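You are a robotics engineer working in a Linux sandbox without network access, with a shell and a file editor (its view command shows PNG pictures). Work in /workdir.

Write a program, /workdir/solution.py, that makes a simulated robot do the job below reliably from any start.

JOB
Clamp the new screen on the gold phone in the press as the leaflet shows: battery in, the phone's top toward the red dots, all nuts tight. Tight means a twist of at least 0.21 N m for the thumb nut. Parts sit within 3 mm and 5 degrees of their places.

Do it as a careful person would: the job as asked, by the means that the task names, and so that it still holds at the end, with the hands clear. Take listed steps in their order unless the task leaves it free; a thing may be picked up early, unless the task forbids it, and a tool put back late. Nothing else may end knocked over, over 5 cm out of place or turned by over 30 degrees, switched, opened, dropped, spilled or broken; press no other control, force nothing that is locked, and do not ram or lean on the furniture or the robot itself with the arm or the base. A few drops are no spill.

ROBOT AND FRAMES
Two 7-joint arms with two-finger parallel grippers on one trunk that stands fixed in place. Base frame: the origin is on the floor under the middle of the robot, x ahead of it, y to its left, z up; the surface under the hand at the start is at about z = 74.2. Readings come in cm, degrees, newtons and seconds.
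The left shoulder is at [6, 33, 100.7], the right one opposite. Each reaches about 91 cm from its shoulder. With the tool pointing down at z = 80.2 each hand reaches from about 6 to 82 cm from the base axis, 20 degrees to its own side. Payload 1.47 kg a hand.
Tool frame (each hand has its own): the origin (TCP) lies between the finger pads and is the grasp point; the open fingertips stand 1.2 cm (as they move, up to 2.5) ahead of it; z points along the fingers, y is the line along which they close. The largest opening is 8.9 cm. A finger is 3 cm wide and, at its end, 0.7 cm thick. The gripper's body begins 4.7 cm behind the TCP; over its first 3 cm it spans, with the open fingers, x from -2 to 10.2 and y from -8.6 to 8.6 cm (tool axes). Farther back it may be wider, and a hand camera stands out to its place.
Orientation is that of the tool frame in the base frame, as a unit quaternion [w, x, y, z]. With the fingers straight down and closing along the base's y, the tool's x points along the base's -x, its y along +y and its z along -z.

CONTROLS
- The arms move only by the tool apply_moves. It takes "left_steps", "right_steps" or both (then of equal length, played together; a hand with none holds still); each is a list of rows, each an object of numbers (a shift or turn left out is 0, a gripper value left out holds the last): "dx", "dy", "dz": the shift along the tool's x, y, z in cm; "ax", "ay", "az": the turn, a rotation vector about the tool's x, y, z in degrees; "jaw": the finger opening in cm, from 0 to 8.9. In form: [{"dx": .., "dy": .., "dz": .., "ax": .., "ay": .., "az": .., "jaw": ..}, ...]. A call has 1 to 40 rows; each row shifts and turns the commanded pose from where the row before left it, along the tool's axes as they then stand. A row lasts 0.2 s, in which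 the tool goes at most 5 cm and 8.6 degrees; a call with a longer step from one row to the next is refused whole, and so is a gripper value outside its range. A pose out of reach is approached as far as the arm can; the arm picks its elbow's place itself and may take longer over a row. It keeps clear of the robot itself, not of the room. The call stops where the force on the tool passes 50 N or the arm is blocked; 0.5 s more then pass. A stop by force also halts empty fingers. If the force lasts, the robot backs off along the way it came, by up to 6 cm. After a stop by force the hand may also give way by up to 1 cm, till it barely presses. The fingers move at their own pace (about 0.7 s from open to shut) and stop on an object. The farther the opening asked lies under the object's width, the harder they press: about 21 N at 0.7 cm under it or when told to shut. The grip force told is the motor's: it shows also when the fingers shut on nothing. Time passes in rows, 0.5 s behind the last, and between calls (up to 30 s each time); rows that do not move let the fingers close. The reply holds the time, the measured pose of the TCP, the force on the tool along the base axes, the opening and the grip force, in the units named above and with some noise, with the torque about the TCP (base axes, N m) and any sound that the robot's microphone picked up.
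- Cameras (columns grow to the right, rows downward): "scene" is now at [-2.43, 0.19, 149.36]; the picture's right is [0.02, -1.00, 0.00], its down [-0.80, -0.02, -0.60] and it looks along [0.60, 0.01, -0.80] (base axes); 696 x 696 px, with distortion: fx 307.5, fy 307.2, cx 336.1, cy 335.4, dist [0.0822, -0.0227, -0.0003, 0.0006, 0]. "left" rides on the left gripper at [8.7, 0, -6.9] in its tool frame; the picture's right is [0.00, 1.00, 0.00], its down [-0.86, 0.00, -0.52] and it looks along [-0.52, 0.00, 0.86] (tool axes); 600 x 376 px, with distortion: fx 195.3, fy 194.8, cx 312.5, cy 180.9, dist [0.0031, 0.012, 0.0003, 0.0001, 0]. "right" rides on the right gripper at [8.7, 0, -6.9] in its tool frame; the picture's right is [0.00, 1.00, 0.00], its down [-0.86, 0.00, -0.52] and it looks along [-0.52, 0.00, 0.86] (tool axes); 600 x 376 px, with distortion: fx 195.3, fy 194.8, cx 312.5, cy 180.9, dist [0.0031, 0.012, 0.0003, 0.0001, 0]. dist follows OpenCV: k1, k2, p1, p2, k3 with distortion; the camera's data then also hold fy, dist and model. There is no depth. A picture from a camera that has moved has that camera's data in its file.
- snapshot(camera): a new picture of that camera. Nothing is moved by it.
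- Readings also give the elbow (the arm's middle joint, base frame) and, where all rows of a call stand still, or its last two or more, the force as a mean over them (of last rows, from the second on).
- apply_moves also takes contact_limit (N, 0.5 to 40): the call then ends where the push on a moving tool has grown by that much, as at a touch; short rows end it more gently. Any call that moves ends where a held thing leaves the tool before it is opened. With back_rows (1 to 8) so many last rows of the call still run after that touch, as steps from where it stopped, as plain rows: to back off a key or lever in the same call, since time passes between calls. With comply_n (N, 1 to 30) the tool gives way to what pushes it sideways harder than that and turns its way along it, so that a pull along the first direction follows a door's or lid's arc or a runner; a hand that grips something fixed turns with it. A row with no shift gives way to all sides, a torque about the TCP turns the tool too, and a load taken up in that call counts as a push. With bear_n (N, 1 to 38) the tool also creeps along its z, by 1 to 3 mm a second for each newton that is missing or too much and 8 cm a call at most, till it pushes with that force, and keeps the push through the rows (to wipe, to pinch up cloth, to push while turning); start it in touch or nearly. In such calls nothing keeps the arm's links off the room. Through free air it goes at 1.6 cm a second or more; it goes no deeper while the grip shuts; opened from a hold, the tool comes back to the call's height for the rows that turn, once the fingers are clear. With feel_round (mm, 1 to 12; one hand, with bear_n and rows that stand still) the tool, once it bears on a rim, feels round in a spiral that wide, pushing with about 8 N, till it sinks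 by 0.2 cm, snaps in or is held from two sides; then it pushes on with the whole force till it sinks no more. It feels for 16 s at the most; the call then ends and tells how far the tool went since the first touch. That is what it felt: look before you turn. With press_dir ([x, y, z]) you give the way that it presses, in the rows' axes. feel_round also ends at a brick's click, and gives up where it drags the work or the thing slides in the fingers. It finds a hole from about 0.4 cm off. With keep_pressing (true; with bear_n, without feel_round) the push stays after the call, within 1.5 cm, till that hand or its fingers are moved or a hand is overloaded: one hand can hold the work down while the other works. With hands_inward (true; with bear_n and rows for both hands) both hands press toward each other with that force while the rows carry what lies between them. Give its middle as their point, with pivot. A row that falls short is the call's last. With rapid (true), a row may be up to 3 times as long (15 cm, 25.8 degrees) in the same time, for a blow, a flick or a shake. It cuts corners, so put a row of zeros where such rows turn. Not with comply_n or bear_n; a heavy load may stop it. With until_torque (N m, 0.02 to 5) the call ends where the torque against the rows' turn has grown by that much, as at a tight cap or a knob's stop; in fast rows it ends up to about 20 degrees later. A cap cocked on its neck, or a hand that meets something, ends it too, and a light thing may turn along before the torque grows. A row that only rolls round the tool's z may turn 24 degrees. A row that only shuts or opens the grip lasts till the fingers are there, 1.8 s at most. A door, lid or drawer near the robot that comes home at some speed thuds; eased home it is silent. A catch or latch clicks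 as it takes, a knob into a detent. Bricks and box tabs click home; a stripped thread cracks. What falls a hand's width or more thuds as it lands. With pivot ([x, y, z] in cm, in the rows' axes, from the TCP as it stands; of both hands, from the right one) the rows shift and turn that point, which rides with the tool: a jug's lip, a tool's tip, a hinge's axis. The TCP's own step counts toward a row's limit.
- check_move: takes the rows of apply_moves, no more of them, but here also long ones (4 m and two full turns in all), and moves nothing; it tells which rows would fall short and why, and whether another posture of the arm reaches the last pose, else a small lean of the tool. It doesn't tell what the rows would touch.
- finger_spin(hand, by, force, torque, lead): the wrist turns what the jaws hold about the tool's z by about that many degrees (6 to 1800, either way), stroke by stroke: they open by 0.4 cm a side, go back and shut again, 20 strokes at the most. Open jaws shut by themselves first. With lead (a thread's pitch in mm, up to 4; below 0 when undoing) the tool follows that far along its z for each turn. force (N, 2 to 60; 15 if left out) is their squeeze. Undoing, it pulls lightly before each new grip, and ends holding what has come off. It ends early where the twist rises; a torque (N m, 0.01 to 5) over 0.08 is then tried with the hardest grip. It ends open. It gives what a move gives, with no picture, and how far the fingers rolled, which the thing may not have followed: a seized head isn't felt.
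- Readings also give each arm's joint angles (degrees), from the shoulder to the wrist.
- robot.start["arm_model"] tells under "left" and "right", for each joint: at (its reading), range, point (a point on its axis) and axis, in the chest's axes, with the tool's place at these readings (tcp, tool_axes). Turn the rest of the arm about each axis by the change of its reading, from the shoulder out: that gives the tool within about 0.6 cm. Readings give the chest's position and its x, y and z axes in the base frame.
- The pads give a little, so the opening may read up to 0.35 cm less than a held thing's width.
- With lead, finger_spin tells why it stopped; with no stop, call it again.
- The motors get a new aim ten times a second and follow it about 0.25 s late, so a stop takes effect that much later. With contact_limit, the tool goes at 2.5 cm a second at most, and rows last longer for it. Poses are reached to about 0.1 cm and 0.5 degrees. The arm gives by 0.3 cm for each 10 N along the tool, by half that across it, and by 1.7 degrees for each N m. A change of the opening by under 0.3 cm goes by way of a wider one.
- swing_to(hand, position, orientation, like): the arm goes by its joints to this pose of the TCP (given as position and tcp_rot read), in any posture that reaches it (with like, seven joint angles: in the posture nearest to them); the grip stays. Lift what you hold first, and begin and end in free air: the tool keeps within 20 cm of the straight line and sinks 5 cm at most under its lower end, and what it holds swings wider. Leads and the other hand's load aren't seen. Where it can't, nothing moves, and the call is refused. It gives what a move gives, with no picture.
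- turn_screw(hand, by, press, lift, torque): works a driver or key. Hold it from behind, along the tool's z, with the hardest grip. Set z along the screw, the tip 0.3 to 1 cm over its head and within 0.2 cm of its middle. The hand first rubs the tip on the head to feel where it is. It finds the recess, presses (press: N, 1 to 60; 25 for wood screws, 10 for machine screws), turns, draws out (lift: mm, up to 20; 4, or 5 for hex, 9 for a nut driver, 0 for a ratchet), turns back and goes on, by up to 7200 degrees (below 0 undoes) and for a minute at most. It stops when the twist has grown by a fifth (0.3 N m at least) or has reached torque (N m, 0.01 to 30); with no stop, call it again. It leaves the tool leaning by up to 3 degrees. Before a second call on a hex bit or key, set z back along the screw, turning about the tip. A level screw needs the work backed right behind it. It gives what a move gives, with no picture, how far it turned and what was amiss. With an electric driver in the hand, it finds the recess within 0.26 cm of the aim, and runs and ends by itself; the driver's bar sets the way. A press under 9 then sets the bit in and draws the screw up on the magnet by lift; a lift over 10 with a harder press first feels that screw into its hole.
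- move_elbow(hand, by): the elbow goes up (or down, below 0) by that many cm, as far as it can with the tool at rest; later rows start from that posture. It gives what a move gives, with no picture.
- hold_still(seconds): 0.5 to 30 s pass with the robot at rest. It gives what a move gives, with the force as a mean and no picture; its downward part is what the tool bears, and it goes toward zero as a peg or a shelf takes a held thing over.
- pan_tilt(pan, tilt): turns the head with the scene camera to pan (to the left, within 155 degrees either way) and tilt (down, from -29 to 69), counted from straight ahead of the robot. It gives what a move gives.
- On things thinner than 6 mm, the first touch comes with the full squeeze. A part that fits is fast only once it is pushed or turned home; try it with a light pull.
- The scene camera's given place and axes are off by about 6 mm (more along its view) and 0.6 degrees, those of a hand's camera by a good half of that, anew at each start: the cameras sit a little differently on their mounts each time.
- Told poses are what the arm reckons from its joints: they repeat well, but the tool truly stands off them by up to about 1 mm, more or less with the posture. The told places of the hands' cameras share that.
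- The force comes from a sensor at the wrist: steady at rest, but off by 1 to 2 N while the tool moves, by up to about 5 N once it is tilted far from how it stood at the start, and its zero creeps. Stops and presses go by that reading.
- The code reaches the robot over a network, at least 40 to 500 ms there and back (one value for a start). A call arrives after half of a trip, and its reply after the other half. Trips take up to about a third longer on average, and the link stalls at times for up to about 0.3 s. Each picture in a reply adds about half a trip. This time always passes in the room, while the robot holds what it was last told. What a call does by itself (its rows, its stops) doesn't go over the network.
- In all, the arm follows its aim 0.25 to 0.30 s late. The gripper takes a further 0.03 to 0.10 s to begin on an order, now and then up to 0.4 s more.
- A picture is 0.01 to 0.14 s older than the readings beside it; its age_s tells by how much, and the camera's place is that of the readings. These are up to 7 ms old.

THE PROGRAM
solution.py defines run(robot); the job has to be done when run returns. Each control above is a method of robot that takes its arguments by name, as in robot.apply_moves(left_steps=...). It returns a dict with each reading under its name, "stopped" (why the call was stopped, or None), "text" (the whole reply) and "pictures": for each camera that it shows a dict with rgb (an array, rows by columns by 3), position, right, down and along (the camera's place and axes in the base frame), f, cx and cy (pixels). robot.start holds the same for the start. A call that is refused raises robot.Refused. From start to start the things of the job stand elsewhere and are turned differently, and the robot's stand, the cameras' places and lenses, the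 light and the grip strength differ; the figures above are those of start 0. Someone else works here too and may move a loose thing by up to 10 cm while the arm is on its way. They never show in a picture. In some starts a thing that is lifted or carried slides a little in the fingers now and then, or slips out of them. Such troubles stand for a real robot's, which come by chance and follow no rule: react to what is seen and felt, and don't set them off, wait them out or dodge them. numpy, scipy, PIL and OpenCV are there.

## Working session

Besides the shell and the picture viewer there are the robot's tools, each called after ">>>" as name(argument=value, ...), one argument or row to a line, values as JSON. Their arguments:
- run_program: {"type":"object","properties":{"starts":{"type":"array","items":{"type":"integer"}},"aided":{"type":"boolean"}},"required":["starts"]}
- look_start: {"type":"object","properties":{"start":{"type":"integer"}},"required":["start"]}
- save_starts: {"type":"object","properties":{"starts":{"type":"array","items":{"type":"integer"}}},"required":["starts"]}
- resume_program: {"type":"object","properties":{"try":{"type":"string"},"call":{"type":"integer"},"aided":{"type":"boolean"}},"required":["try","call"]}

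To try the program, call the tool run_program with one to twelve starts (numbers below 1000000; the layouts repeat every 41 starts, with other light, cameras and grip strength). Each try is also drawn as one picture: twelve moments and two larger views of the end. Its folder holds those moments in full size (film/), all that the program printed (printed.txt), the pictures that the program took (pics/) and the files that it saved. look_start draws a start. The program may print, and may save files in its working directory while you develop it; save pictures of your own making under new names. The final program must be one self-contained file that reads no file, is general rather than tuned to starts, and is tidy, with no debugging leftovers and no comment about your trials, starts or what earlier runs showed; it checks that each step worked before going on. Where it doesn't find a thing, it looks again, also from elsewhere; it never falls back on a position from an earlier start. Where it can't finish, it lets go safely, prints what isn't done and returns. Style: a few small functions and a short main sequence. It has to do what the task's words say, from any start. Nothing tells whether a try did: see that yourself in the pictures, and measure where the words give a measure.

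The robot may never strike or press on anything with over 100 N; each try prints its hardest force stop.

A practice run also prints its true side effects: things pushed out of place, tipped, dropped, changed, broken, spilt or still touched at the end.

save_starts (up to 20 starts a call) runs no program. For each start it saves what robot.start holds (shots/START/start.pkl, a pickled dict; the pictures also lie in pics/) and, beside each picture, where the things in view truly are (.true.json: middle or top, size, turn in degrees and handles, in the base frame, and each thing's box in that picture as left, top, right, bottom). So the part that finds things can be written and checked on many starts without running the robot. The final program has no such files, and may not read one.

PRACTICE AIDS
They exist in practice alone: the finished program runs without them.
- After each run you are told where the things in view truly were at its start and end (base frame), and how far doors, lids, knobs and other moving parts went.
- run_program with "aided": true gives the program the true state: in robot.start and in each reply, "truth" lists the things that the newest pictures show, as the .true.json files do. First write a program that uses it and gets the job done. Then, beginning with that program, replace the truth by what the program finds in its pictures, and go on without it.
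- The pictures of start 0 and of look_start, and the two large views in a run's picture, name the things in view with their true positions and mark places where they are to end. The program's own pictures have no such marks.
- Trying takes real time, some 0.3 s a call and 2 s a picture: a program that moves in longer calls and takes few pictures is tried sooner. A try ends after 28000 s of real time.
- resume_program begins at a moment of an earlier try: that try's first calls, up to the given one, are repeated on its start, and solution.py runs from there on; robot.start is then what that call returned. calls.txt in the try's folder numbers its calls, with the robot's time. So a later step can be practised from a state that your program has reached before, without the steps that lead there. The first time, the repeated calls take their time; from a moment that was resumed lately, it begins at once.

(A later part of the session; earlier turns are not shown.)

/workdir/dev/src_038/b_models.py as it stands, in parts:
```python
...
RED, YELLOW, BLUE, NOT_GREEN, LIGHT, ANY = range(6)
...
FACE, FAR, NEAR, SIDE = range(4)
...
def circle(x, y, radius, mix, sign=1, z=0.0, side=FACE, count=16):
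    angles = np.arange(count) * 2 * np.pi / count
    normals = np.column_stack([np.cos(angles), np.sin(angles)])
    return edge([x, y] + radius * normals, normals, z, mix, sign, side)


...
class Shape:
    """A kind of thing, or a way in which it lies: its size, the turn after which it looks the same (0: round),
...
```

```bash
cd /workdir && cat src/e_bench.py
```

```text
# ---------------------------------------------------------------- getting about the bench

HEIGHTS = (4.5, 6, 8, 9, 10, 11.5, 14, 18, 22, 27)


class Thing:
    """A part on the bench. Its shape is its kind unless it has tipped over. Merit tells how surely it was seen,
    and is 0 while it has to be looked for; berth is where it lay at first; misses are the tool poses from which
    it could not be taken."""

    def __init__(self, kind, pose, merit=1.0):
        self.kind, self.shape, self.pose, self.merit, self.berth, self.misses = kind, kind, pose, merit, level(pose), []

    @property
    def boxes(self):
        return self.shape.boxes(self.pose)


class Bench:
    """The arms, the parts that lie loose and those that are in the press."""

    def __init__(self, robot):
        self.left, self.right = self.arms = Arm(robot, "left"), Arm(robot, "right")
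        self.loose, self.placed, self.leaflet = [], [], leaflet(19, -26, 52)

    @property
    def fixed(self):
        return [*ROOM, self.leaflet, *PRESS_PLATE]

    @property
    def busy(self):
        """The arm that is at work; the other one waits at its home."""
        return max(self.arms, key=lambda arm: apart(arm.pose, arm.home))

    def boxes(self, *but):
        """All that is known to be in the way, but for these things; the table comes first."""
        things = [thing for thing in self.placed + self.loose if thing.merit and thing not in but]
        return np.array(self.fixed + POSTS + [b for thing in things for b in thing.boxes])


def at_height(pose, height):
    return raised(pose, height - pose[2, 3])


def profile(line, floors, free):
    """The poses of a line, each as little over its floor as it has to be to be free, with slopes between; else None."""
    heights = []
    for pose, floor in zip(line, floors):
        heights.append(next((z for z in np.unique(np.maximum(HEIGHTS, floor)) if free(at_height(pose, z))), None))
        if heights[-1] is None:
            return None
    index = np.arange(len(line))
    sloped = (heights - 2.5 * np.maximum(abs(index[:, None] - index) - 1, 0)).max(1)
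    poses = [at_height(pose, z) for pose, z in zip(line, sloped)]
    return poses if all(free(pose) for pose, z in zip(poses, heights) if pose[2, 3] > z + 0.5) else None


def route(arm, start, goal, body, obstacles, slack=0.0, low=False):
    """A way to the goal on which the body, given in the tool's frame, stays clear: the poses up and across, and those
    down; None if there is none. A low way hugs the bench, so that a thing that slips does not fall far."""
    def clearance(pose):
        return gap(carry_boxes(pose, body), obstacles)

    def free(pose):
        return clearance(pose) > margin and (np.allclose(pose, start) or arm.posture(pose, slack, 10.5) is not None)

    needed = min(0.3, clearance(start), clearance(goal)) - 0.1
    nearer = [frame(-10) @ start, frame(-10) @ goal]
    for margin, corners in itertools.product((0.75, 0.3), ([], nearer[:1], nearer[1:], nearer)):
        stops = [start, *corners, goal]
        line = [start] + [pose for a, b in zip(stops, stops[1:]) for pose in arm.between(a, b)]
        floors = [start[2, 3], *(0 if low else pose[2, 3] for pose in line[1:-1]), goal[2, 3]]
        if across := profile(line, floors, free):
            up, down = arm.between(start, across[0]), arm.between(across[-1], goal)
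            if all(clearance(pose) > needed for pose in up + down):
                return up + across[1:], down
    return None


def travel(bench, arm, goal, thing=None, load=()):
    """Takes the hand, and the thing in it whose boxes are load, to the goal; the other hand makes room."""
    for other in bench.arms:
        if other is not arm and goal is not arm.home and apart(other.pose, other.home) > 2:
            travel(bench, other, other.home)
    body, obstacles = [*hand_boxes(round(arm.width, 1)), *load], bench.boxes(thing)
    home = at_height(arm.home, 6) if thing else arm.home
    for slack, stops in itertools.product((0.5, 1.2), ([arm.aim, goal], [arm.aim, home, goal])):
        legs = [route(arm, a, b, body, obstacles, slack, bool(thing)) for a, b in zip(stops, stops[1:])]
        if all(legs):
            break
    else:
        raise Trouble(f"no free way for the {arm.side} hand")
    for over, down in legs:
        arm.follow(over)
        arm.straighten()
        if norm((down[-1] - arm.aim)[:3, 3]) > 0.2:
            arm.follow(down)
    if norm((arm.pose - goal)[:3, 3]) > 0.6:
        raise Trouble(f"the {arm.side} hand fell short")


# ---------------------------------------------------------------- finding the press and the parts

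def find_press(bench):
    """Makes the press, as seen from afar, the origin of both arms."""
    for arm in bench.arms:
        arm.swing(arm.home)
        arm.gains = white_balance(arm.look().picture["rgb"])
    for arm, y in itertools.product(bench.arms, (10, -4)):
        arm.swing(hand_at(-2, y * arm.sign, 26, 0, 20))
        view = arm.look()
        for _, pose in detect(view, PRESS, frame(y=5), (18, 26), count=3):
            pose, quality = fit([view], PRESS, pose, (1, 1, 0.3, 3, 0.01, 0.01))
            if quality > 0.5:
                bench.left.origin = bench.right.origin = arm.origin @ level(pose)
                return
        arm.swing(arm.home)
    raise Trouble("the press was not found")


def solve_mount(arm, sightings, press, z_spread):
    """Fits the camera's mount error and the press's pose to the press's edges in several views."""
    cameras = [edges.view.camera for edges in sightings]

    def misses(x):
        for edges, camera in zip(sightings, cameras):
            edges.view.camera = camera @ frame(*x[:6])
        pixels = np.concatenate([edges.misses(press @ frame(*x[6:])) for edges in sightings])
        return np.r_[soften(pixels, scale), x[8] / z_spread, 0.5 * x]

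    x = np.zeros(10)
    for scale in (50, 1):
        x = least_squares(misses, x).x
    if np.median(abs(misses(x))) > 0.5:
        raise Trouble(f"the {arm.side} camera could not be set by the press")
    arm.mount_error, shift = arm.mount_error @ frame(*x[:6]), press @ frame(*x[6:])
    arm.origin = arm.origin @ shift
    for edges in sightings:
        edges.view.camera = inv(shift) @ edges.view.camera


def calibrate(bench, arm):
    """Looks at the press from several sides and touches its plate, so that hand and camera agree on where it is."""
    arm.origin = bench.left.origin
    sightings, plane, bearing = [], np.eye(4), arm.bearing(np.eye(4))
    x, y = carry(frame(yaw=bearing), (-5, 0, 0))[:2]
    for z, turn, tilt in ((24, 0, 20), (14, -110, 0), (14, -40, 0), (14, 40, 0), (14, 110, 0)):
        travel(bench, arm, hand_at(x, y, z, bearing + turn, tilt))
        view = arm.look()
        for _, pose in detect(view, PRESS, plane, (2.5, 2.5), 6, 0.15):
            pose, quality = fit([view], PRESS, pose, (0.5, 0.5, 0.7, 2, 0.7, 0.7), POSTS, reaches=(6, 4, 3, 2))
            if quality > 0.4:
                sightings.append(Edges(view, PRESS, pose, 1.5, POSTS))
                plane = frame(z=pose[2, 3])
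    if len(sightings) < 4:
        raise Trouble(f"the {arm.side} camera does not see the press")
    solve_mount(arm, sightings, np.eye(4), 0.1)
    arm.jaw(0)
    travel(bench, arm, hand_at(-7.2, 4.6 * arm.sign, tips(0) + 2))
    if not arm.lower((tips(0) + 0.8, 0.4), (tips(0) - 1, 0.1)):
        raise Trouble("the press's plate was not felt")
    solve_mount(arm, sightings, frame(z=arm.pose[2, 3] - tips(0)), 0.001)
    arm.move(raised(arm.aim, 9), 2.5)
    arm.jaw(OPEN)


def column(shape, pose):
    """A thing's boxes drawn up into the air over it."""
    boxes = carry_boxes(frame(z=1.5), shape.boxes(pose))
    boxes[:, 3, 2] += 1.5
    return boxes


def spot(view, shape, fixed):
    """The things of a shape that the view shows lying flat on the bench or, the flat ones, on their board."""
    eye, things = view.camera[:3, 3], []
    plane = frame(eye[0], eye[1], shape.height + (TRAY if shape in FLATS else (MAT + TABLE) / 2))
    for score, pose in detect(view, shape, plane, (27, 27), count=12 if shape is PLATE else NEEDED[shape] + 4):
        pose, quality = fit([view], shape, pose, (0.5, 0.5, 0.1, 3, 0.01, 0.01), fixed, reaches=(2, 1.5))
        beside_press = abs(pose[0, 3]) > 9.3 or abs(pose[1, 3]) > 6.5
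        if quality > 0.55 and beside_press and plausible(view, shape, pose) and gap(column(shape, pose), fixed) > -0.7:
            things.append(Thing(shape, pose, score * quality * (30 / norm(pose[:3, 3] - eye)) ** 0.3))
    return things


def look_over(bench, x, y, z, tilt):
    """A view from about this place, by a hand that gets there, is near, and need not reach far across."""
    def cost(choice):
        return abs(choice[0]) + apart(choice[1].pose, frame(x, y)) / 25 + max(0, -choice[1].sign * y - 10)

    for shift, arm in sorted(itertools.product((0, 4, -4, 8, -8, 12, -12, 16, -16), bench.arms), key=cost):
        pose = hand_at(x + shift, y, z, 0, tilt)
        if arm.posture(pose) is not None and route(arm, pose, arm.home, hand_boxes(OPEN), bench.boxes()):
            if arm.width < OPEN - 1:
                arm.rise_to(10)
                arm.jaw(OPEN)
            travel(bench, arm, pose)
            return arm.look()
    raise Trouble("no hand gets to a place to look from")


def find_leaflet(bench, views):
    """Narrows the room that is kept for the leaflet to where it stands."""
    for _, pose in detect(views[0], LEAFLET_CORNER, frame(20.4, -21, TABLE, pitch=LEAFLET_LEAN - 90), (4, 10), 3):
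        pose, quality = fit(views, LEAFLET_CORNER, pose, (1, 1, 1, 2, 0.01, 2))
        if quality > 0.7:
            bench.leaflet = leaflet(pose[0, 3] - 0.3, pose[1, 3] - 0.3, 42.6)


def survey(bench):
    """Looks over the whole bench for the loose things; of sightings that overlap, the surest counts."""
    places = ((0, -16), (12, -32), (-4, -36), (-22, -34), (-22, -12), (-22, 6), (0, 4), (-4, 24))
    views = [look_over(bench, x, y, 22, 35 if x > 10 else 25) for x, y in places]
    find_leaflet(bench, views[:2])
    seen = [thing for view in views for shape in NEEDED for thing in spot(view, shape, bench.fixed)]
    for thing in sorted(seen, key=lambda thing: -thing.merit):
        overlaps = (gap(column(thing.shape, thing.pose), column(other.shape, other.pose)) < -0.7 for other in bench.loose)
        if sum(other.shape is thing.shape for other in bench.loose) < NEEDED[thing.shape] and not any(overlaps):
            bench.loose.append(thing)


def locate(bench, views, thing, shape, x, y):
    """The thing's pose and its quality as two views show it in this shape round this place, at any height and lean."""
    twins = [other for other in bench.loose + bench.placed if other.kind is thing.kind and other is not thing]
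    blinds, taken = bench.boxes(thing), bench.fixed + [b for twin in twins for b in twin.boxes]

    def ranked(results):
        fresh = [(pose, quality) for pose, quality in results
                 if lean_of(pose) < 42 and plausible(views[0], shape, pose) and gap(shape.boxes(pose), taken) > -0.35]
        return sorted(fresh, key=lambda result: 0.02 * lean_of(result[0]) / shape.size[0] - result[1])

    found = ranked(fit(views, shape, pose, (0.5, 0.5, 0.8, 4, 8, 8), blinds, reaches=(6, 4, 3, 2))
                   for view, height in itertools.product(views, (-1.2, 0.3, 1.8, 3.3, 4.8, 6.3))
                   for _, pose in detect(view, shape, frame(x, y, height + shape.height), (14, 14), count=len(twins) + 3))
    turns = [frame(pitch=pitch, roll=roll) for pitch in (0, -12, 12) for roll in (0, -15, 15)]
    if shape in (BUFFER_ON_RIM, NUT_ON_RIM):
        turns = [frame(yaw=yaw) for yaw in range(0, shape.period, 30)]
    found = ranked(fit(views, shape, guess, (0.5, 0.5, 0.5, 4, 6, 6), blinds)
                   for pose, _ in found[:4] for guess in [level(pose), *(pose @ turn for turn in turns)])
    return found[0] if found else (thing.pose, 0.0)


def which_way_up(views, pose):
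    """The shape and pose of a nut that lies flat: with its hub up, its bore opens well above its disc."""
    disc, bore = (fit(views, part, pose, (0.5, 0.5, 0.5, 0.01, 0.01, 0.01))[0] for part in (NUT_DISC, NUT_BORE))
    return (NUT_HUB_UP, disc @ frame(z=0.5)) if bore[2, 3] - disc[2, 3] > 0.19 else (NUT, pose)


def look_for(bench, thing):
    """Finds the thing anew: first round the place where it was last, then all over the bench.
    A tipped thing shows few marks, so a sighting of that counts for less."""
    last, places, sightings = thing.pose[:2, 3], itertools.product((-22, 0, 20), (-32, -11, 10, 30)), []
    for x, y in [last, *sorted(places, key=lambda place: norm(place - last))]:
        views = [look_over(bench, x - 4, np.clip(y, -31, 30) + aside, 15, 20) for aside in (-5, 5)]
        for shape in (thing.kind, *TIPPED.get(thing.kind, ())):
            pose, quality = locate(bench, views, thing, shape, x, y)
            if quality > 0.68:
                merit, pose = quality - 0.05 * (shape is not thing.kind), shape.settled(pose)
                sightings.append((merit, *(which_way_up(views, pose) if shape is NUT else (shape, pose))))
        if any(merit > 0.7 for merit, _, _ in sightings):
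            break
    if not sightings:
        raise Trouble(f"the {thing.kind.name} is not to be seen")
    thing.merit, thing.shape, thing.pose = max(sightings, key=lambda sighting: sighting[0])
```

```bash
cd /workdir && cat src/f_plan.py
```

```text
# ---------------------------------------------------------------- choosing a grip

# For each shape: (direction of the tool's x, place on the part, width, depth of the fingertips, cost).
HOLDS = {STOP: [(0, 0, 0, 2.4, 1.5, 0), (90, 0, 0.3, 7.4, 1.5, 1)],
         **{shape: [(0, x, 0, 5.84, depth, abs(x)) for x in (0, 1, -1, 3, -3, 4.5, -4.5)]
            for shape, depth in ((PAD, 0.7), (PHONE, 0.75), (SCREEN, 0.6), (PLATE, 0.9))},
         BATTERY: [(0, x, 0, 3.35, 0.5, abs(x)) for x in (0, 1.5, -1.5, 3, -3)],
         BAR: [(0, x, 0, 2.0, 0.95, abs(x) / 1.5) for x in (0, 1.5, -1.5, 3.5, -3.5)],
         BUFFER: [(yaw, 0, 0, 1.9, 0.8, 0) for yaw in range(0, 180, 15)],
         NUT: [(yaw, 0, 0, 2.76, 1.15, 0) for yaw in range(0, 180, 15)],
         **{shape: [(90, 0, 0, 7.4, 1.9, 0), (0, 0, 0, 2.3, 1.9, 20)] for shape in TIPPED[STOP]},
         BAR_ON_SIDE: [(0, x, 0, 1.2, 0.6, abs(x) / 1.5) for x in (0, 1.5, -1.5, 3.5, -3.5)],
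         BUFFER_ON_RIM: [(90, 0, 0, 1.9, 1.6, 0), (0, 0, 0, 1.0, 0.7, 2)],
         NUT_ON_RIM: [(90, 0, 0, 2.76, 2.5, 0), (0, 0, 0.25, 1.5, 2.0, 20)],
         NUT_HUB_UP: [(yaw, 0, 0, 2.76, 1.35, 0) for yaw in range(0, 180, 15)]}
# (tilt of the hand, how far the pads' middle lies beside the part)
LEANS = [(0, 0), (0, 0.9), (0, -0.9), (8, 0.5), (16, 0.9), (24, 0.9), (32, 1.0), (40, 1.1), (48, 1.2),
         (-10, -0.6), (-20, -0.9), (-30, -0.9)]
HOVER, FIRST_TURN = 5.0, 200


def leanings(shape, yaw, tool, opening):
    """How far a tipped thing has to drop, and its pose over a point of the bench, when the hand at this pose on it
    has rolled it onto an edge about a level axis at this yaw."""
    _, width, height = shape.size
    for roll, angle in zip(shape.rolls, np.radians(shape.rolls)):
        pose = frame(z=height * np.cos(angle) + width / 2 * abs(np.sin(angle)), yaw=yaw, roll=roll) @ frame(yaw=-yaw)
        drop = max(0, 0.1 - gap(carry_boxes(pose @ tool, hand_boxes(opening)), [box((-50, 50), (-50, 50), (-50, 0))]))
        if drop < 1.4 and lean_of(pose @ tool) < 63:
            yield drop, raised(pose, drop)


class Grip:
    """A way to hold a part. The fingers come at the pose start, opened by room to each side, and hold it at pose,
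    both in the part's frame; a bar that they meet askew swings round between them.
    rests are the poses, over a point of the bench, in which they can leave a tipped part to fall right."""

    def __init__(self, shape, hold, side, lean, room, skew):
        (yaw, x, y, self.width, self.depth, cost), (self.tilt, aside) = hold, lean
        height = (1.5 - abs(aside)) * abs(np.sin(np.radians(self.tilt))) - self.depth
        self.yaw, self.centred = yaw + side, not (self.tilt or aside)
        self.pose = hand_at(x, y, height, self.yaw, self.tilt) @ frame(aside, 0, -tips(self.width))
        self.start = frame(x, y, yaw=skew) @ frame(-x, -y) @ self.pose
        self.opening = min(OPEN, self.width + 2 * room + abs(skew) / 11)
        self.cost = cost + abs(self.tilt) / 10 + (self.tilt < 0) + 1.2 * abs(aside) + 3 * (0.8 - room) + abs(skew) / 7
        rests = sorted(leanings(shape, 0 if shape.period else yaw - 90, self.pose, self.opening), key=lambda r: r[0])
        self.rests = [pose for _, pose in rests]
        self.cost += 4 * rests[0][0] if rests else 20


@functools.cache
def grips_for(shape):
    skews = (0, 22, -22, 45, -45) if shape is BAR else (0,)
    return [Grip(shape, *choice) for choice in itertools.product(HOLDS[shape], (0, 180), LEANS, (0.8, 0.35), skews)]


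def awkwardness(arm, tool):
    """How far the wrist is turned from its middle, as a cost."""
    return (wrap(yaw_of(tool) - arm.bearing(tool) / 2) / 110) ** 2


def workable(arm, shape, grip, tool, opening, obstacles, margin=0.12):
    """Whether the hand can come straight down to the tool pose, shut on a part there, and take that away.
    The less the margin, the more the arm may stretch."""
    states, slack = [(0, opening), (0, grip.width), (HOVER / 2, opening), (HOVER, opening)], 0.6 * (margin < 0)
    body = hand_boxes(opening) + shape.boxes(inv(grip.pose))
    return (all(gap(carry_boxes(raised(tool, height), hand_boxes(jaw)), obstacles) > margin for height, jaw in states)
            and all(arm.posture(raised(tool, height), slack) is not None for height in (0, HOVER))
            and route(arm, raised(tool, 2), arm.home, body, obstacles, slack))


def ways_to_take(bench, thing, pose, grips, margin=0.12):
    """The arms and grips that can take the thing at this pose, the best first."""
    def cost(way):
        arm, tool = way[0], pose @ way[1].start
        missed = sum(abs(wrap(yaw_of(tool) - yaw_of(miss), 180)) < 25 for miss in thing.misses if apart(tool, miss) < 1.3)
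        return way[1].cost + awkwardness(arm, tool) + 0.3 * (arm.sign * (pose[1, 3] + 4) < 0) + 2.5 * missed

    obstacles = bench.boxes(thing)
    as_it_lies = min(0.0, gap(thing.shape.boxes(pose), obstacles)) - 0.01
    for arm, grip in sorted(itertools.product(bench.arms, grips), key=cost):
        if (gap(thing.shape.boxes(pose @ grip.start @ inv(grip.pose)), obstacles) > as_it_lies
                and workable(arm, thing.shape, grip, pose @ grip.start, grip.opening, obstacles, margin)):
            yield arm, grip


def best_turn(bench, arm, thing, grip, seat):
    """The seat, turned to the likeness of it that suits the hand best; None if none suits it."""
    obstacles = bench.boxes(thing, *(other for other in bench.placed if other.shape in FLATS))
    lead = frame(yaw=-FIRST_TURN / 2 * (thing.shape is NUT))
    turned = sorted((seat @ frame(yaw=yaw) for yaw in range(0, 360, thing.shape.period or 15)),
                    key=lambda pose: awkwardness(arm, pose @ lead @ grip.pose))
    return next((pose for pose in turned
                 if workable(arm, thing.shape, grip, pose @ grip.pose, grip.width + 0.8, obstacles)), None)


def direct_way(bench, thing, pose, seat):
    """The arm, grip and seat's pose with which the thing goes from this pose to its seat, or None."""
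    grips = [grip for grip in grips_for(thing.shape)
             if grip.centred or thing.shape is not NUT and abs(grip.tilt) <= 16]
    for arm, grip in itertools.islice(ways_to_take(bench, thing, pose, grips), 24):
        goal = best_turn(bench, arm, thing, grip, seat)
        if goal is not None:
            return arm, grip, goal
    return None


def free_spots(bench, thing):
    """Places on the bench where the thing can be put down to be gripped anew; roomy ones that both hands reach first."""
    def room(spot):
        return gap([box((-reach, reach), (-reach, reach), (0, 9), frame(*spot[:2, 3], -1))], obstacles)

    def cost(spot):
        reached = sum(arm.posture(hand_at(*spot[:2, 3], 2, arm.bearing(spot))) is not None for arm in bench.arms)
        return apart(spot, frame(-8, -10)) / 12 - room(spot) - 3 * reached

    obstacles, reach = bench.boxes(thing)[1:], thing.shape.size[0] / 2 + 1
    spots = [frame(x, y, (TABLE + MAT) / 2)
             for x in range(-26, 15, 4) for y in range(-35, 18, 4) if x < -16 or y < 0]
    return sorted((spot for spot in spots if room(spot) > 0), key=cost)


def ways_to_park(bench, arm, thing, grip):
    """Poses at which this grip can put the thing down. A flat one goes back onto the ribs of its board;
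    a tipped one is set on an edge, leaning so far that it falls back onto its flat side."""
    goals = [thing.berth, thing.berth @ frame(yaw=180)] * (thing.shape in FLATS)
    goals += [spot @ frame(yaw=arm.bearing(spot) + yaw - grip.yaw) @ rest for spot in free_spots(bench, thing)
              for yaw in (0, 45, -45, 90, -90) for rest in grip.rests or [frame(z=thing.shape.height)]]
    obstacles = bench.boxes(thing)
    return (goal for goal in goals if workable(arm, thing.shape, grip, goal @ grip.pose, grip.width + 0.8, obstacles))


def plan(bench, thing, seat):
    """An arm, a grip, a goal and whether that is the seat; if not, it is a spot from which the seat can be reached."""
    tipped = thing.shape is not thing.kind
    way = not tipped and direct_way(bench, thing, thing.pose, seat)
    if way:
        return *way, True
    grips = grips_for(thing.shape)
    for margin in (0.12, -0.3, -0.7):
        for arm, grip in itertools.islice(ways_to_take(bench, thing, thing.pose, grips, margin), 6):
            for goal in itertools.islice(ways_to_park(bench, arm, thing, grip), 20):
                if tipped or direct_way(bench, thing, goal, seat):
                    return arm, grip, goal, False
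    raise Trouble(f"no grip reaches the {thing.shape.name}")
```

```bash
cd /workdir && cat src/g_steps.py; cat dev/t17.py; cat dev/t12.py
```

```text
# ---------------------------------------------------------------- taking and placing

SEARCH = [(0, 0), (0, 0), (0.1, 0), (-0.1, 0), (0, 0.1), (0, -0.1), (0.1, 0.1), (-0.1, -0.1), (0.1, -0.1), (-0.1, 0.1)]
BATTERY_TOP, NUT_TOP, PITCH = 1.0, 6.55, 1.25
TIGHT, VERY_TIGHT = 0.22, 0.3


def find_again(bench, views, thing, span):
    """Corrects the thing's pose by close views; raises if it no longer lies about there."""
    guesses = [thing.pose] + [pose for _, pose in detect(views[-1], thing.shape, thing.pose, (span, span), 9, 0.1)]
    pose, quality = best_fit(views, thing.shape, guesses, (0.4, 0.4, 0.15, 3, 1.5, 1.5), bench.boxes(thing))
    if quality < 0.55 or not plausible(views[0], thing.shape, pose):
        raise Trouble(f"the {thing.shape.name} is not where it was seen")
    thing.pose = thing.shape.settled(pose)


def take(bench, arm, thing, grip):
    """Grips the thing and lifts it a little; gives its pose in the tool's frame."""
    def over(height):
        return raised(thing.pose @ grip.start, height)

    arm.jaw(grip.opening)
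    travel(bench, arm, over(HOVER))
    views = []
    for span, start, end, step, limit in ((1.5, HOVER, grip.depth + 0.5, 0.5, 5), (0.6, grip.depth + 0.4, 0, 0.2, 3)):
        views.append(arm.look())
        find_again(bench, views, thing, span)
        arm.align(over(start), exactly=not end)
        if arm.lower((over(end)[2, 3], step), limit=limit):
            arm.move(raised(arm.aim, max(0.0, tips(grip.width) - tips(grip.opening) - 0.15)))
        if arm.pose[2, 3] > over(end + max(0.55 * grip.depth, grip.depth - 0.5))[2, 3]:
            thing.misses.append(over(0))
            raise Trouble(f"something is in the way to the {thing.shape.name}")
    arm.jaw(grip.width - 0.8)
    if not -0.5 < arm.width - grip.width < 0.25:
        thing.misses.append(over(0))
        arm.jaw(grip.opening)
        raise Trouble(f"the fingers did not get the {thing.shape.name}")
    off, arm.grip = inv(arm.pose) @ thing.pose @ grip.start, grip
    arm.move(raised(arm.aim, 2), 0.5)
    return frame(off[0, 3], 0, off[2, 3], pitch=turn_of(off)[1]) @ inv(grip.pose)


def in_hand(view, thing, held, grip):
    """The held thing's pose in the tool's frame, as the view shows it; it may have slid or swung between the pads."""
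    def shifted(slide, sink, swing):
        return view.tool @ held @ frame(yaw=grip.yaw) @ frame(slide, 0, -sink, pitch=swing) @ frame(yaw=-grip.yaw)

    spread = (0.3, 0.1, 0.1 if thing.shape.period else 0.04, 0.5, 1.5, 0.5)
    pose, quality = fit([view], thing.shape, shifted(0, 0, 0), spread, yaw=grip.yaw)
    if quality < 0.7:
        starts = itertools.product((0, 0.4, -0.4, 0.8, -0.8, 1.2, -1.2), (0, 0.3), (0, 8, -8, 16, -16, 24, -24))
        pose, quality = best_fit([view], thing.shape, itertools.starmap(shifted, starts), spread, yaw=grip.yaw)
    off = inv(view.tool) @ pose @ grip.pose
    slide, swing = (0.4, 6) if thing.shape is NUT else (1.3, 9)
    if quality < 0.5 or abs(off[0, 3]) > slide or abs(turn_of(off)[1]) > swing:
        raise Trouble(f"the {thing.shape.name} has moved in the fingers")
    return inv(view.tool) @ pose


def press_in(bench, view, blinds=()):
    """Where the view shows the press: the arm's reckoning differs a little from posture to posture."""
    blinds = [*blinds, *POSTS, *(b for thing in bench.placed for b in thing.boxes)]
    return fit([view], PRESS, np.eye(4), (0.1, 0.1, 0.05, 0.2, 0.01, 0.01), blinds, reaches=(3, 2, 1.5))[0]


def let_go(arm):
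    """Opens the fingers and draws them up along the part's sides."""
    grip, arm.grip = arm.grip, None
    arm.jaw(grip.width + 0.8)
    arm.move(arm.aim @ frame(*(1 + grip.depth) * arm.aim[2, :3] * (1, 0, 1)), 0.7)


def drop_in(arm, shape, z, entry):
    """Lowers the tool to the height z, with the part's guides beginning entry above that; tells whether it got there."""
    slack = 1.0 if shape is BATTERY else np.clip(entry - 0.5, 0.25, 1.0)
    touched = arm.lower((z + entry - 0.3, 0.1), (z + 0.6, 0.4), (z - 0.1, 0.1))
    if touched and shape not in FLATS and arm.pose[2, 3] > z + slack:
        arm.bear([{}] * 3, feel_round=4 if shape is BUFFER else 3)
        touched = arm.pose[2, 3] < z + slack or arm.lower((z - 0.1, 0.15))
        slack = entry - 0.8 if shape is BUFFER else slack
    return not touched or arm.pose[2, 3] < z + slack


def start_thread(arm, held, z):
    """Feels the nut onto the stud's tip and gives it a first turn; tells whether a light pull then meets the thread."""
    arm.lower((z - 0.8, 0.1))
    arm.bear([{}] * 3, feel_round=3)
    turn = dict(zip(("ax", "ay", "az"), (-8 * arm.pose[2, :3]).round(2).tolist()))
    arm.bear([turn] * (FIRST_TURN // 8), pivot=carry(held, (0, 0, -1.2)).round(2).tolist())
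    arm.move(raised(arm.aim, 0.1))
    stopped = arm.glide(arm.between(arm.aim, raised(arm.aim, 0.6), 0.1), contact_limit=3)
    return bool(stopped) and arm.loaded


def insert(bench, arm, thing, held, seat, guides):
    """Brings the held thing over its guides, whose top is at the given height, and into them."""
    entry = guides + thing.shape.height - seat[2, 3]
    travel(bench, arm, raised(seat, entry + 0.8) @ inv(held), thing, thing.shape.boxes(held))
    for offset in SEARCH[:None if thing.shape in FLATS else 4]:
        view = arm.look()
        held = in_hand(view, thing, held, arm.grip)
        goal = press_in(bench, view, thing.shape.boxes(view.tool @ held)) @ frame(*offset) @ seat @ inv(held)
        arm.align(raised(goal, entry + 0.4))
        z, start = goal[2, 3], arm.aim
        if start_thread(arm, held, z + entry) if thing.shape is NUT else drop_in(arm, thing.shape, z, entry):
            return
        if not arm.loaded:
            raise Trouble(f"the {thing.shape.name} has left the fingers")
        sunk = z + entry - arm.pose[2, 3]
        if thing.shape in (STOP, BAR, BUFFER) and abs(sunk) < 0.9:
            held = inv(arm.pose) @ raised(arm.pose @ held, sunk)
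        arm.rise_to(start[2, 3])
        arm.move(start)
    raise Trouble(f"the {thing.shape.name} does not go in")


def put_down(bench, arm, thing, goal, held, load):
    """Sets the held thing down at about this pose, by touch."""
    tool = goal @ inv(held)
    travel(bench, arm, raised(tool, 2), thing, load)
    arm.lower((tool[2, 3] + 0.6, 0.3), (tool[2, 3] - 0.6, 0.15))
    thing.pose = goal
    let_go(arm)


def bring(bench, thing, seat, guides):
    """One trip with the thing; tells whether that was to its seat, and not only to a handier place."""
    arm, grip, goal, direct = plan(bench, thing, seat)
    held = take(bench, arm, thing, grip)
    if direct:
        insert(bench, arm, thing, held, goal, guides)
        thing.pose = goal
        let_go(arm)
    else:
        put_down(bench, arm, thing, goal, held, thing.shape.boxes(held))
        if thing.shape is not thing.kind:
            look_for(bench, thing)
    return direct


def recover(bench, thing):
    """Puts the thing down if a hand still holds it, unfolds a wrist that is bent backward, and looks for the thing."""
    for arm in bench.arms:
        if arm.grip and arm.loaded:
            goal, held = next(ways_to_park(bench, arm, thing, arm.grip), thing.berth), inv(arm.grip.pose)
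            put_down(bench, arm, thing, goal, held, thing.shape.boxes(frame(z=1.5) @ held))
        elif arm.grip:
            thing.pose, arm.grip = arm.pose, None
        if arm.joints[5] < 0:
            arm.glide(arm.between(arm.aim, raised(arm.aim, 15)))
            arm.swing(arm.home)
    look_for(bench, thing)


# ---------------------------------------------------------------- finishing and checking a step

def hand_over(bench, thing, opening):
    """Brings an upright hand, opened so far, over a thing in the press; the hand that is there is taken first."""
    arm = bench.busy
    if apart(arm.pose, thing.pose) > 2 or lean_of(arm.pose) > 7:
        grips = [grip for grip in grips_for(thing.shape) if grip.centred]
        arm, grip = next(ways_to_take(bench, thing, level(thing.pose), grips, -0.7), (None, None))
        if arm is None:
            raise Trouble(f"no hand gets over the {thing.shape.name}")
        arm.jaw(opening)
        travel(bench, arm, raised(level(thing.pose) @ grip.pose, grip.depth + 2))
    arm.jaw(opening)
    return arm


def bed_in(bench, battery, seat):
    """Feels whether the battery lies on the floor of its bay. If it does not, the shut fingers slide it toward
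    the bay, and then rub it off the brim."""
    def bedded():
        arm.rise_to(z + 1.2)
        arm.lower((z + 0.8, 0.3), (z - 0.4, 0.1))
        return arm.pose[2, 3] < z + 0.15

    arm, z = hand_over(bench, battery, 0), BATTERY_TOP + tips(0)
    arm.align(hand_at(*battery.pose[:2, 3], z + 1.4, yaw_of(arm.pose)))
    way, down = (seat - battery.pose)[:2, 3] @ arm.pose[:2, :2], bedded()
    if not down and norm(way) > 0.05:
        arm.bear([dict(zip(("dx", "dy"), (0.1 * way / norm(way)).round(2).tolist()))] * int(10 * norm(way) + 2.5))
        down = bedded()
    if not down:
        arm.bear([{}] * 3, feel_round=2)
        down = bedded()
    arm.rise_to(z + 1.4)
    arm.jaw(5)
    if not down:
        raise Trouble("the battery is not down in its bay")


def tighten(bench, nut, seat):
    """Turns the nut on this seat until it is tight, and then a little more, as far as the fingers' hold allows."""
    def spin(by, torque):
        if arm.lower((z, 0.3), limit=5):
            raise Trouble("something is in the way to a thumb nut")
        arm.align(hand_at(*seat[:2, 3], z, yaw_of(arm.pose)))
        stop = arm.call("finger_spin", hand=arm.side, by=by, lead=PITCH, torque=torque)
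        arm.jaw(opening)
        arm.unwind()
        hard = re.search(r"too hard.* ([\d.]+) N m", stop)
        return "torque" in stop or bool(hard) and float(hard[1]) >= TIGHT

    opening, z = NUT.size[0] + 1.4, NUT_TOP - 0.95 + tips(NUT.size[0])
    arm = hand_over(bench, nut, opening)
    arm.align(hand_at(*seat[:2, 3], arm.pose[2, 3], yaw_of(arm.pose)))
    if not any(spin(1800, TIGHT) for _ in range(6)):
        raise Trouble("a thumb nut does not get tight")
    if not spin(720, VERY_TIGHT):
        spin(720, VERY_TIGHT)
    arm.rise_to(z + 2.2)


def miss_of(thing, seat):
    """How far, in cm and degrees, the thing is off its seat, given that it may look the same when turned."""
    off = inv(seat) @ thing.pose
    yaw = wrap(yaw_of(off), thing.shape.period) if thing.shape.period else 0
    return off[:3, 3], np.hypot(yaw, lean_of(off))


def sits(thing, seat):
    shift, turn = miss_of(thing, seat)
    return norm(shift) < 0.3 and turn < 4


def check_seat(bench, thing, seat):
    """Looks whether the thing sits on its seat."""
    arm = bench.busy
    arm.move(raised(arm.aim, 3), 2.5)
    view = arm.look()
    press = press_in(bench, view, thing.shape.boxes(seat))
    blinds = POSTS + [b for other in bench.placed if other.shape is STOP for b in other.boxes]
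    spread = (0.3, 0.3, 0.02 if thing.shape is BATTERY else 0.15, 2, 1, 1)
    pose, quality = fit([view], thing.shape, press @ seat, spread, blinds)
    thing.pose = inv(press) @ pose
    if quality < 0.4 or not sits(thing, seat):
        raise Trouble(f"the {thing.shape.name} does not sit right")


def fell_in(thing, seat):
    """Whether the thing already lies on its seat, or so near it that bedding it in or tightening it does the rest."""
    shift, turn = miss_of(thing, seat)
    if thing.shape is BATTERY:
        return norm(shift[:2]) < 2.5 and turn < (25 if lean_of(thing.pose) > 3 or shift[2] < 0.32 else 4)
    return sits(thing, seat) or thing.shape is NUT and norm(shift[:2]) < 0.45 and turn < 12


def install(bench, shape, seat, guides):
    """Brings a loose thing of this shape to its seat."""
    if not any(thing.kind is shape for thing in bench.loose):
        bench.loose.append(Thing(shape, frame(0, 24 if shape in FLATS else -20, TRAY + shape.height), merit=0.0))
    thing = min((thing for thing in bench.loose if thing.kind is shape), key=lambda thing: apart(thing.pose, seat))
    for _ in range(12):
        try:
            if not thing.merit:
                recover(bench, thing)
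            there = sits(thing, seat)
            if fell_in(thing, seat) or bring(bench, thing, seat, guides):
                if shape is BATTERY:
                    bed_in(bench, thing, seat)
                if shape is NUT:
                    tighten(bench, thing, seat)
                if not there:
                    check_seat(bench, thing, seat)
                bench.loose.remove(thing)
                return bench.placed.append(thing)
        except Trouble as trouble:
            print("Trying again:", trouble)
            thing.merit = 0.0
    raise Trouble(f"the {shape.name} is not in place")


def steps(bench):
    """The leaflet's steps as (shape, seat, height of the top of its guides)."""
    for side in (1, -1):
        yield STOP, frame(7.45 * side, 0, STOP_TOP, 90 * side), PIN_TOP
    yield PAD, frame(z=0.5), STOP_TOP
    yield PHONE, frame(z=1.1), STOP_TOP
    phone = bench.placed[3].pose
    yield BATTERY, frame(*phone[:2, 3], BATTERY_TOP, yaw_of(phone)) @ frame(-0.48, -0.87), 1.4
    for shape, top in ((SCREEN, 1.4), (PAD, 1.9), (PLATE, 2.9)):
        yield shape, frame(z=top), STOP_TOP
    for side in (1, -1):
        yield BAR, frame(3.8 * side, 0, 4.1, 90), STUD_TOP
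    for shape, top in ((BUFFER, 5.1), (NUT, NUT_TOP)):
        for x, y in STUDS:
            yield shape, frame(x, y, top), STUD_TOP


def withdraw(bench):
    """Takes both hands up and away; what one still holds, it first sets down under itself."""
    for arm in bench.arms:
        arm.grip = None
        try:
            if arm.loaded:
                arm.lower((TABLE + tips(arm.width), 0.4))
                arm.jaw(arm.width + 1)
            if apart(arm.pose, arm.home) > 2:
                travel(bench, arm, arm.home)
        except Trouble as trouble:
            print(f"The {arm.side} hand is not back:", trouble)


def run(robot):
    bench = Bench(robot)
    try:
        find_press(bench)
        for arm in bench.arms:
            calibrate(bench, arm)
        survey(bench)
        for shape, seat, guides in steps(bench):
            install(bench, shape, seat, guides)
    except Trouble as trouble:
        print("The job is not done:", trouble)
    withdraw(bench)
exec(open('dev/r.py').read().split("if __name__")[0])
import re
ims=[]; exec(os.environ.get('PRE',''))
for r in ('38_43','38_44','38_42','36_41','37_41','26_2','26_3','26_19','30_42','20_2'):
    R=Run(r); k=0
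    for l in open(R.d+'/log.txt'):
        m=re.match(r' found rubber buffer.*\[(.*)\] ([\d.]+) call (\d+)',l)
        if not m: continue
        k+=1
        if k>4: break
        p=[float(x) for x in m[1].split()]; vs=[R.view(n) for n in [n for n in sorted(R.L['views']) if n<=int(m[3])][-2:]]
        G=[frame(p[0]+dx,p[1]+dy,-.2) for dx in (-.5,0,.5) for dy in (-.5,0,.5)]
        u,qu=max((fit(vs,BUFFER,g,(.5,.5,.5,4,6,6)) for g in G),key=lambda r:r[1])
        rs=[fit(vs,BUFFER_ON_RIM,frame(u[0,3],u[1,3],.7,yaw),(.5,.5,.5,4,6,6)) for yaw in range(0,180,30)]
        t,qt=max([r_ for r_ in rs if lean_of(r_[0])<15] or [(np.eye(4),0)],key=lambda r:r[1])
        print(r,m[3],'up',show(u)[[0,1,2,4]],round(qu,2),'rim',show(t)[[2,4]],round(qt,2),flush=True)
        if k<3: ims+=[ov(v,[(BUFFER,u)],maxw=200,text=f'{r} {v.n} {qu:.2f}') for v in vs]
sheet(ims)
"""locate with all variants on logged look_for views: t12.py RUN STEP v1,v2 ..."""
exec(open('dev/r.py').read().split("if __name__")[0])
def bench_of(R,step):
    r=Fake(0); r.start.update(R.L['start']); b=Bench(r); st=[s for c,s in R.L['states'] if len(s['placed'])==step][0]
    for a,(o,m,g) in zip(b.arms,st['arms']): a.origin=o
    b.loose=[Thing(BY[x[0]],x[1],x[2]) for x in st['loose']]; b.placed=[Thing(BY[x[0]],x[1],x[2]) for x in st['placed']]
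    b.leaflet=leaflet(20.3,-21.3,42.6)
    return b
if __name__=='__main__':
    R=Run(sys.argv[1]); b=bench_of(R,int(sys.argv[2])); kind=[s for s in NEEDED if sys.argv[3] in s.name][0]; ims=[]
    th=min((t for t in b.loose if t.kind is kind),key=lambda t:apart(t.pose,frame(*eval(os.environ.get('NEAR','7.45,0')))))
    for a in sys.argv[4:]:
        views=[R.view(int(n)) for n in a.split(',')]; c=np.mean([v.tool[:2,3] for v in views],0)+(4,0)
        for shape in (kind,*TIPPED.get(kind,())):
            t0=time.time(); pose,q=locate(b,views,th,shape,*c); print(a,shape.name,show(pose),round(q,2),round(time.time()-t0),flush=True)
            if q>0.55: ims+=[ov(v,[(shape,pose)],maxw=280,text=f'{v.n} {q:.2f}') for v in views]
    if ims: sheet(ims,out=os.environ.get('OUT','ov.png'))
```

```bash
cd /workdir && cat > /tmp/pre1.py <<'E'
BUFFER = Shape("rubber buffer", (1.9, 1.9, 1.0), 0,
               [circle(0, 0, 0.945, YELLOW, side=FAR, count=32), circle(0, 0, 0.39, YELLOW, -1, count=24)],
               [circle(0, 0, 0.925, YELLOW, z=-1.0, side=NEAR, count=32)])
E
(python dev/t17.py > /tmp/a.txt 2>&1 &) ; PRE="$(cat /tmp/pre1.py)" python dev/t17.py > /tmp/b.txt 2>&1; sleep 3; paste <(cut -c1-90 /tmp/a.txt) <(sed 's/.*up//' /tmp/b.txt | cut -c1-40)
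```

```text
38_43 375 up [ -1.15 -19.48  -0.19   5.53] 0.64 rim [ 0.26 14.47] 0.75	 [ -1.11 -19.45  -0.21   3.2 ] 0.68 rim 
38_43 388 up [ -1.25 -19.23   0.1    7.09] 0.69 rim [0.54 1.23] 0.41	 [ -1.18 -19.25   0.04   1.92] 0.76 rim 
38_43 410 up [ -1.24 -19.23   0.05   9.38] 0.73 rim [0.61 9.71] 0.48	 [ -1.19 -19.26   0.     1.27] 0.77 rim 
38_43 426 up [ -1.23 -19.26   0.11   6.13] 0.7 rim [0.67 5.65] 0.38	 [ -1.19 -19.28   0.08   2.6 ] 0.78 rim 
38_44 388 up [ -9.94 -14.92  -0.04   1.43] 0.85 rim [ 0.79 13.39] 0.45	 [ -9.94 -14.93  -0.12   0.72] 0.94 rim 
38_44 418 up [ -8.96 -15.05   0.02   3.8 ] 0.88 rim [0.52 6.53] 0.43	 [ -8.98 -15.07  -0.06   1.88] 0.96 rim 
38_44 440 up [ -8.99 -15.1   -0.06   2.61] 0.81 rim [ 0.41 14.21] 0.45	 [ -8.97 -15.1   -0.15   0.88] 0.97 rim 
38_44 471 up [ -9.03 -15.08   0.07   2.89] 0.88 rim [ 0.82 14.78] 0.54	 [ -9.02 -15.09  -0.02   1.35] 0.97 rim 
38_42 364 up [ -9.9  -14.99  -0.11   1.01] 0.91 rim [0.66 6.81] 0.43	 [ -9.9  -14.99  -0.17   1.15] 0.99 rim 
38_42 395 up [ -9.06 -15.03  -0.1    2.03] 0.93 rim [0.72 0.84] 0.43	 [ -9.05 -15.04  -0.15   0.99] 0.99 rim 
38_42 427 up [ -9.04 -15.06  -0.1    3.59] 0.88 rim [0.5  4.11] 0.43	 [ -9.04 -15.07  -0.16   2.3 ] 1.0 rim [
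38_42 455 up [ -9.79 -14.43  -0.03   2.28] 0.9 rim [0.67 8.01] 0.45	 [ -9.79 -14.44  -0.04   1.93] 0.98 rim 
36_41 316 up [-10.38 -15.1   -0.08   3.41] 0.29 rim [1.14 6.39] 0.8	 [-10.68 -14.98  -0.16   3.29] 0.29 rim 
37_41 316 up [-10.6  -15.17  -0.12   2.17] 0.26 rim [1.08 6.47] 0.84	 [-11.27 -14.86   0.4   24.26] 0.26 rim 
37_41 346 up [-10.01 -14.94  -0.12   3.15] 1.0 rim [0.32 8.35] 0.41	 [-10.   -14.94  -0.1    2.95] 1.0 rim [
26_2 362 up [-16.8  -33.44  -0.34   5.4 ] 0.79 rim [0.26 4.05] 0.45	 [-16.76 -33.45  -0.45  12.16] 0.96 rim 
26_3 351 up [ -9.8  -14.9   -0.16   3.53] 0.8 rim [0.75 2.52] 0.36	 [ -9.79 -14.92  -0.2    1.59] 0.96 rim 
26_19 371 up [ 23.24 -27.25  -0.34   4.22] 0.88 rim [0.41 9.59] 0.55	 [ 23.26 -27.27  -0.38   7.91] 1.0 rim [
30_42 430 up [ -6.78 -28.33  -0.13   1.21] 0.84 rim [0. 0.] 0	 [ -6.78 -28.29  -0.14   3.22] 0.96 rim 
20_2 336 up [ -9.98 -14.96  -0.03   5.38] 0.77 rim [0.67 3.35] 0.45	 [ -9.93 -14.94  -0.09   0.94] 0.88 rim 
20_2 361 up [ -9.66 -14.8   -0.09   1.28] 0.76 rim [ 0.57 11.92] 0.46	 [ -9.68 -14.81  -0.18   0.72] 0.88 rim 
```

```bash
cd /workdir && cat dev/r.py; cat dev/hooks.py
```

```text
"""helpers on a run's log"""
exec(open('dev/t1.py').read())
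BY={sh.name:sh for sh in [*NEEDED,PRESS,LEAFLET_CORNER,*sum(TIPPED.values(),())]}
class Run:
    def __init__(s,n):
        n,*k=str(n).split('_'); s.d=glob.glob(f'runs/{int(n):03d}_start'+(k[0] if k else '*'))[0]; s.L=pickle.load(open(s.d+'/log.pkl','rb')); s.fits=s.L['fits']
        s.files=sorted((f for f in glob.glob(s.d+'/pics/*.png') if not os.path.basename(f).startswith('000_')),key=lambda f:int(os.path.basename(f).split('_')[0]))
        s.files=dict(zip(sorted(s.L['views']),s.files[-len(s.L['views']):]))
    def view(s,n):
        m=s.L['views'][n]; p=dict(m['picture'],rgb=cv2.imread(s.files[n])[...,::-1].copy())
        v=View(p,m['camera'],m['tool'],m['blinds'],m['gains']); v.n=n; return v
    def calls(s,a,b):
        for c in s.L['calls']:
            if a<=c[0]<=b: print(c[1])
if __name__=='__main__' and len(sys.argv)>2 and sys.argv[0].endswith('/r.py'):
    R=Run(sys.argv[1]); what=sys.argv[2]; a=sys.argv[3:]
    if what=='calls': R.calls(int(a[0]),int(a[1]))
    if what=='pics':
        ims=[]
        for n in a:
            im=R.view(int(n)).picture['rgb'][...,::-1].copy(); cv2.putText(im,n,(4,368),0,.5,(255,0,255)); ims.append(im)
        if len(ims)<=2: ims=[cv2.resize(i,None,fx=1.5*(3-len(ims)),fy=1.5*(3-len(ims)),interpolation=cv2.INTER_CUBIC) for i in ims]
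        sheet(ims)
    if what=='fits':
        lo,hi=int(a[0]),int(a[1]); who=a[2].split(',') if len(a)>2 else None; size=int(a[3]) if len(a)>3 else 360
        sheet([ov(R.view(f['views'][-1]),[(BY[f['shape']],f['pose'])],maxw=size,text=f"{f['views'][-1]} {f['who']} {f['q']:.2f}",blinds=list(f['blinds']))
               for f in R.fits if lo<=f['views'][-1]<=hi and (not who or f['who'] in who)])


# ======================================================== DEVELOPMENT HOOKS (never in the final build)
import pickle, base64, time, sys, traceback
np.set_printoptions(precision=2, suppress=True, linewidth=170)
_print = print
LINES = []
def print(*a, loud=None):
    t = ' '.join(str(x) for x in a); LINES.append(t)
    if loud or (loud is None and not t.startswith(' ')) or t.startswith('  !!'): _print(t[:500])
LOG = dict(views={}, fits=[], states=[], calls=[]); CALLS = [0]; BENCH = [None]
def show(T): return np.r_[T[:3, 3], yaw_of(T), lean_of(T)]
def pack(bench):
    return dict(leaflet=bench.leaflet, arms=[(a.origin, a.mount_error, a.gains) for a in bench.arms],
                loose=[(t.kind.name, t.pose, t.merit, t.berth) for t in bench.loose],
                placed=[(t.shape.name, t.pose, t.merit) for t in bench.placed])
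def unpack(bench, s):
    by = {sh.name: sh for sh in NEEDED}; bench.leaflet = s.get('leaflet', leaflet(20.3, -22.5, 42.1))
    for a, (o, m, g) in zip(bench.arms, s['arms']): a.origin, a.mount_error, a.gains = o, m, g
    bench.loose = [Thing(by[x[0]], x[1], x[2]) for x in s['loose']]
    for t, x in zip(bench.loose, s['loose']):
        if len(x) > 3: t.berth = x[3]
    bench.placed = [Thing(by[n], p, m) for n, p, m in s['placed']]
_call = Arm.call
def call(self, control, **kw):
    r = _call(self, control, **kw); CALLS[0] += 1
    f = [fr.name for fr in traceback.extract_stack()[:-1] if fr.name not in ('call', 'play', 'glide', 'run', 'wrapped', '_run')][-3:]
    rep = self.reply; s = self.side
    line = (f"#{CALLS[0]} t{rep['t']:.0f} {s[0]} {control if control != 'apply_moves' else ''}{'/'.join(f)} {show(self.pose)} w{self.width} g{rep[s + '_grasp_force']}"
            f" F{rep[s + '_force']} T{rep[s + '_wrist_torque']}" + (f" STOP {r}" if r else ''))
    line = line.split('; the commanded')[0].replace('the force on the tool changed by as much as was asked', 'touch').replace('stopped in ', '').replace('<module>/', '').replace('install/', '').replace('bring/', '')
    LOG['calls'].append((CALLS[0], line, rep['text'], self.pose, self.joints, rep[s + '_elbow'], s))
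    print('   ', line)
    if control not in ('apply_moves', 'swing_to') or 'bear_n' in kw: print('      ', {k: v for k, v in rep.items() if not k.startswith(('left', 'right', 'chest', 'head', 'text', 'pictures', 'truth', 'stopped'))})
    return r
Arm.call = call
_look = Arm.look
def look(self):
    v = _look(self); CALLS[0] += 1; v.n = CALLS[0]
    LOG['views'][v.n] = dict(side=self.side, picture={k: x for k, x in v.picture.items() if k != 'rgb'}, camera=v.camera, tool=v.tool,
                             blinds=v.blinds, gains=self.gains, width=self.width, who=sys._getframe(1).f_code.co_name)
    return v
Arm.look = look
_fit = fit
def fit(views, shape, guess, spread, blinds=(), *a, **kw):
    pose, q = _fit(views, shape, guess, spread, blinds, *a, **kw); who = [f.name for f in traceback.extract_stack()[:-1] if f.name not in ('<genexpr>', '<listcomp>', 'best_fit')][-1]
    if who not in ('spot', 'locate', 'ranked') and not MANY[0]:
        LOG['fits'].append(dict(who=who, views=[v.n for v in views], shape=shape.name, guess=guess, pose=pose, q=q, blinds=np.array(blinds, np.float32)))
        d = inv(guess) @ pose
        print(f"    fit {who} {[v.n for v in views]} {shape.name} q{q:.2f} {show(pose)[:4]} d{d[:3, 3]} {turn_of(d).round(1)}")
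    return pose, q
MANY = [0]
_best_fit = best_fit
def best_fit(views, shape, guesses, spread, blinds=(), *a, **kw):
    guesses = list(guesses); MANY[0] = 1; who = [f.name for f in traceback.extract_stack()[:-1] if f.name not in ('<genexpr>', '<listcomp>')][-1]
    try: pose, q = _best_fit(views, shape, guesses, spread, blinds, *a, **kw)
    finally: MANY[0] = 0
    LOG['fits'].append(dict(who=who, views=[v.n for v in views], shape=shape.name, guess=guesses[0], pose=pose, q=q, blinds=np.array(blinds, np.float32)))
    d = inv(guesses[0]) @ pose
    print(f"    best {who} {[v.n for v in views]} {shape.name} q{q:.2f} {show(pose)} d{d[:3, 3]} {turn_of(d).round(1)}")
    return pose, q
def traced(name, after=None):
    f = globals()[name]
    def wrapped(*a, **kw):
        try: r = f(*a, **kw)
        except Trouble as e:
            print(f'  !! {name}: {e}'); raise
        if after: after(r, *a)
        return r
    globals()[name] = wrapped
def stock(r, bench, *a):
    for t in sorted(bench.loose, key=lambda t: t.shape.name): print('    stock', t.shape.name, show(t.pose)[:4], round(t.merit, 2))
traced('survey', stock)
traced('calibrate', lambda r, b, a: print('  calibrated', a.side, show(a.origin), a.mount_error[:3, 3], turn_of(a.mount_error), a.gains))
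traced('plan', lambda r, b, t, *a: print('  plan', t.shape.name, show(t.pose)[:4], r[0].side, 'yaw', r[1].yaw, 'tilt', r[1].tilt, 'open', r[1].opening, '->', show(r[2])[:4], r[3]))
traced('look_for', lambda r, b, t: print(' found', t.shape.name, show(t.pose), round(t.merit, 2), 'call', CALLS[0], loud=True))
traced('tighten', lambda r, *a: print('  tightened', r))
traced('take', lambda r, b, a, *x: print('  took', a.width, r[:3, 3]))
traced('insert', lambda r, b, a, t, *x: print('  inserted', show(a.pose)))
_install = install
def install(bench, shape, *a):
    if len(bench.placed) > SKIP[0]:
        SKIP[0] += 1; return
    SKIP[0] += 1
    if len(bench.placed) >= UNTIL: raise Trouble('until')
    LOG['states'].append((CALLS[0], pack(bench))); pickle.dump(LOG, open('log.pkl', 'wb'))
    print(f" == step {len(bench.placed)} {shape.name} call {CALLS[0]} t {bench.left.reply['t']:.0f}/{bench.right.reply['t']:.0f} real {time.time() - T0[0]:.0f}")
    return _install(bench, shape, *a)
SKIP = [0]; T0 = [0]
_Bench = Bench
def Bench(robot):
    global RESUME
    if isinstance(RESUME, list): RESUME = min(RESUME, key=lambda r: abs(r['t'] - robot.start['t']))
    if RESUME: robot.start.update({k: v for k, v in RESUME['start'].items() if k not in robot.start})
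    LOG['start'] = {k: robot.start[k] for k in ('arm_model', 'chest axes', 'chest position')}
    b = BENCH[0] = _Bench(robot)
    if RESUME: unpack(b, RESUME['state']); CALLS[0] = RESUME['call']
    return b
_run = run
def run(robot):
    global find_press, calibrate, survey
    T0[0] = time.time(); SKIP[0] = 0; CALLS[0] = 0
    for k in ('fits', 'states', 'calls'): LOG[k] = []
    LOG['views'] = {}; LINES.clear()
    if RESUME:
        find_press = calibrate = lambda *a: None
        real = survey
        def survey(bench):
            global survey
            survey = real
    try:
        if not (EXTRA and UNTIL == 0): _run(robot)
        else: Bench(robot)
        if EXTRA: exec(EXTRA, dict(globals(), robot=robot, bench=BENCH[0]))
    except Exception as e:
        tb = traceback.extract_tb(e.__traceback__)
        print('CRASH', repr(e), [(f.name, f.lineno) for f in tb][-6:])
    finally:
        LOG['states'].append((CALLS[0], pack(BENCH[0]))); pickle.dump(LOG, open('log.pkl', 'wb'))
        print('end call', CALLS[0], 'real', round(time.time() - T0[0])); open('log.txt', 'w').write('\n'.join(LINES) + '\n')
```

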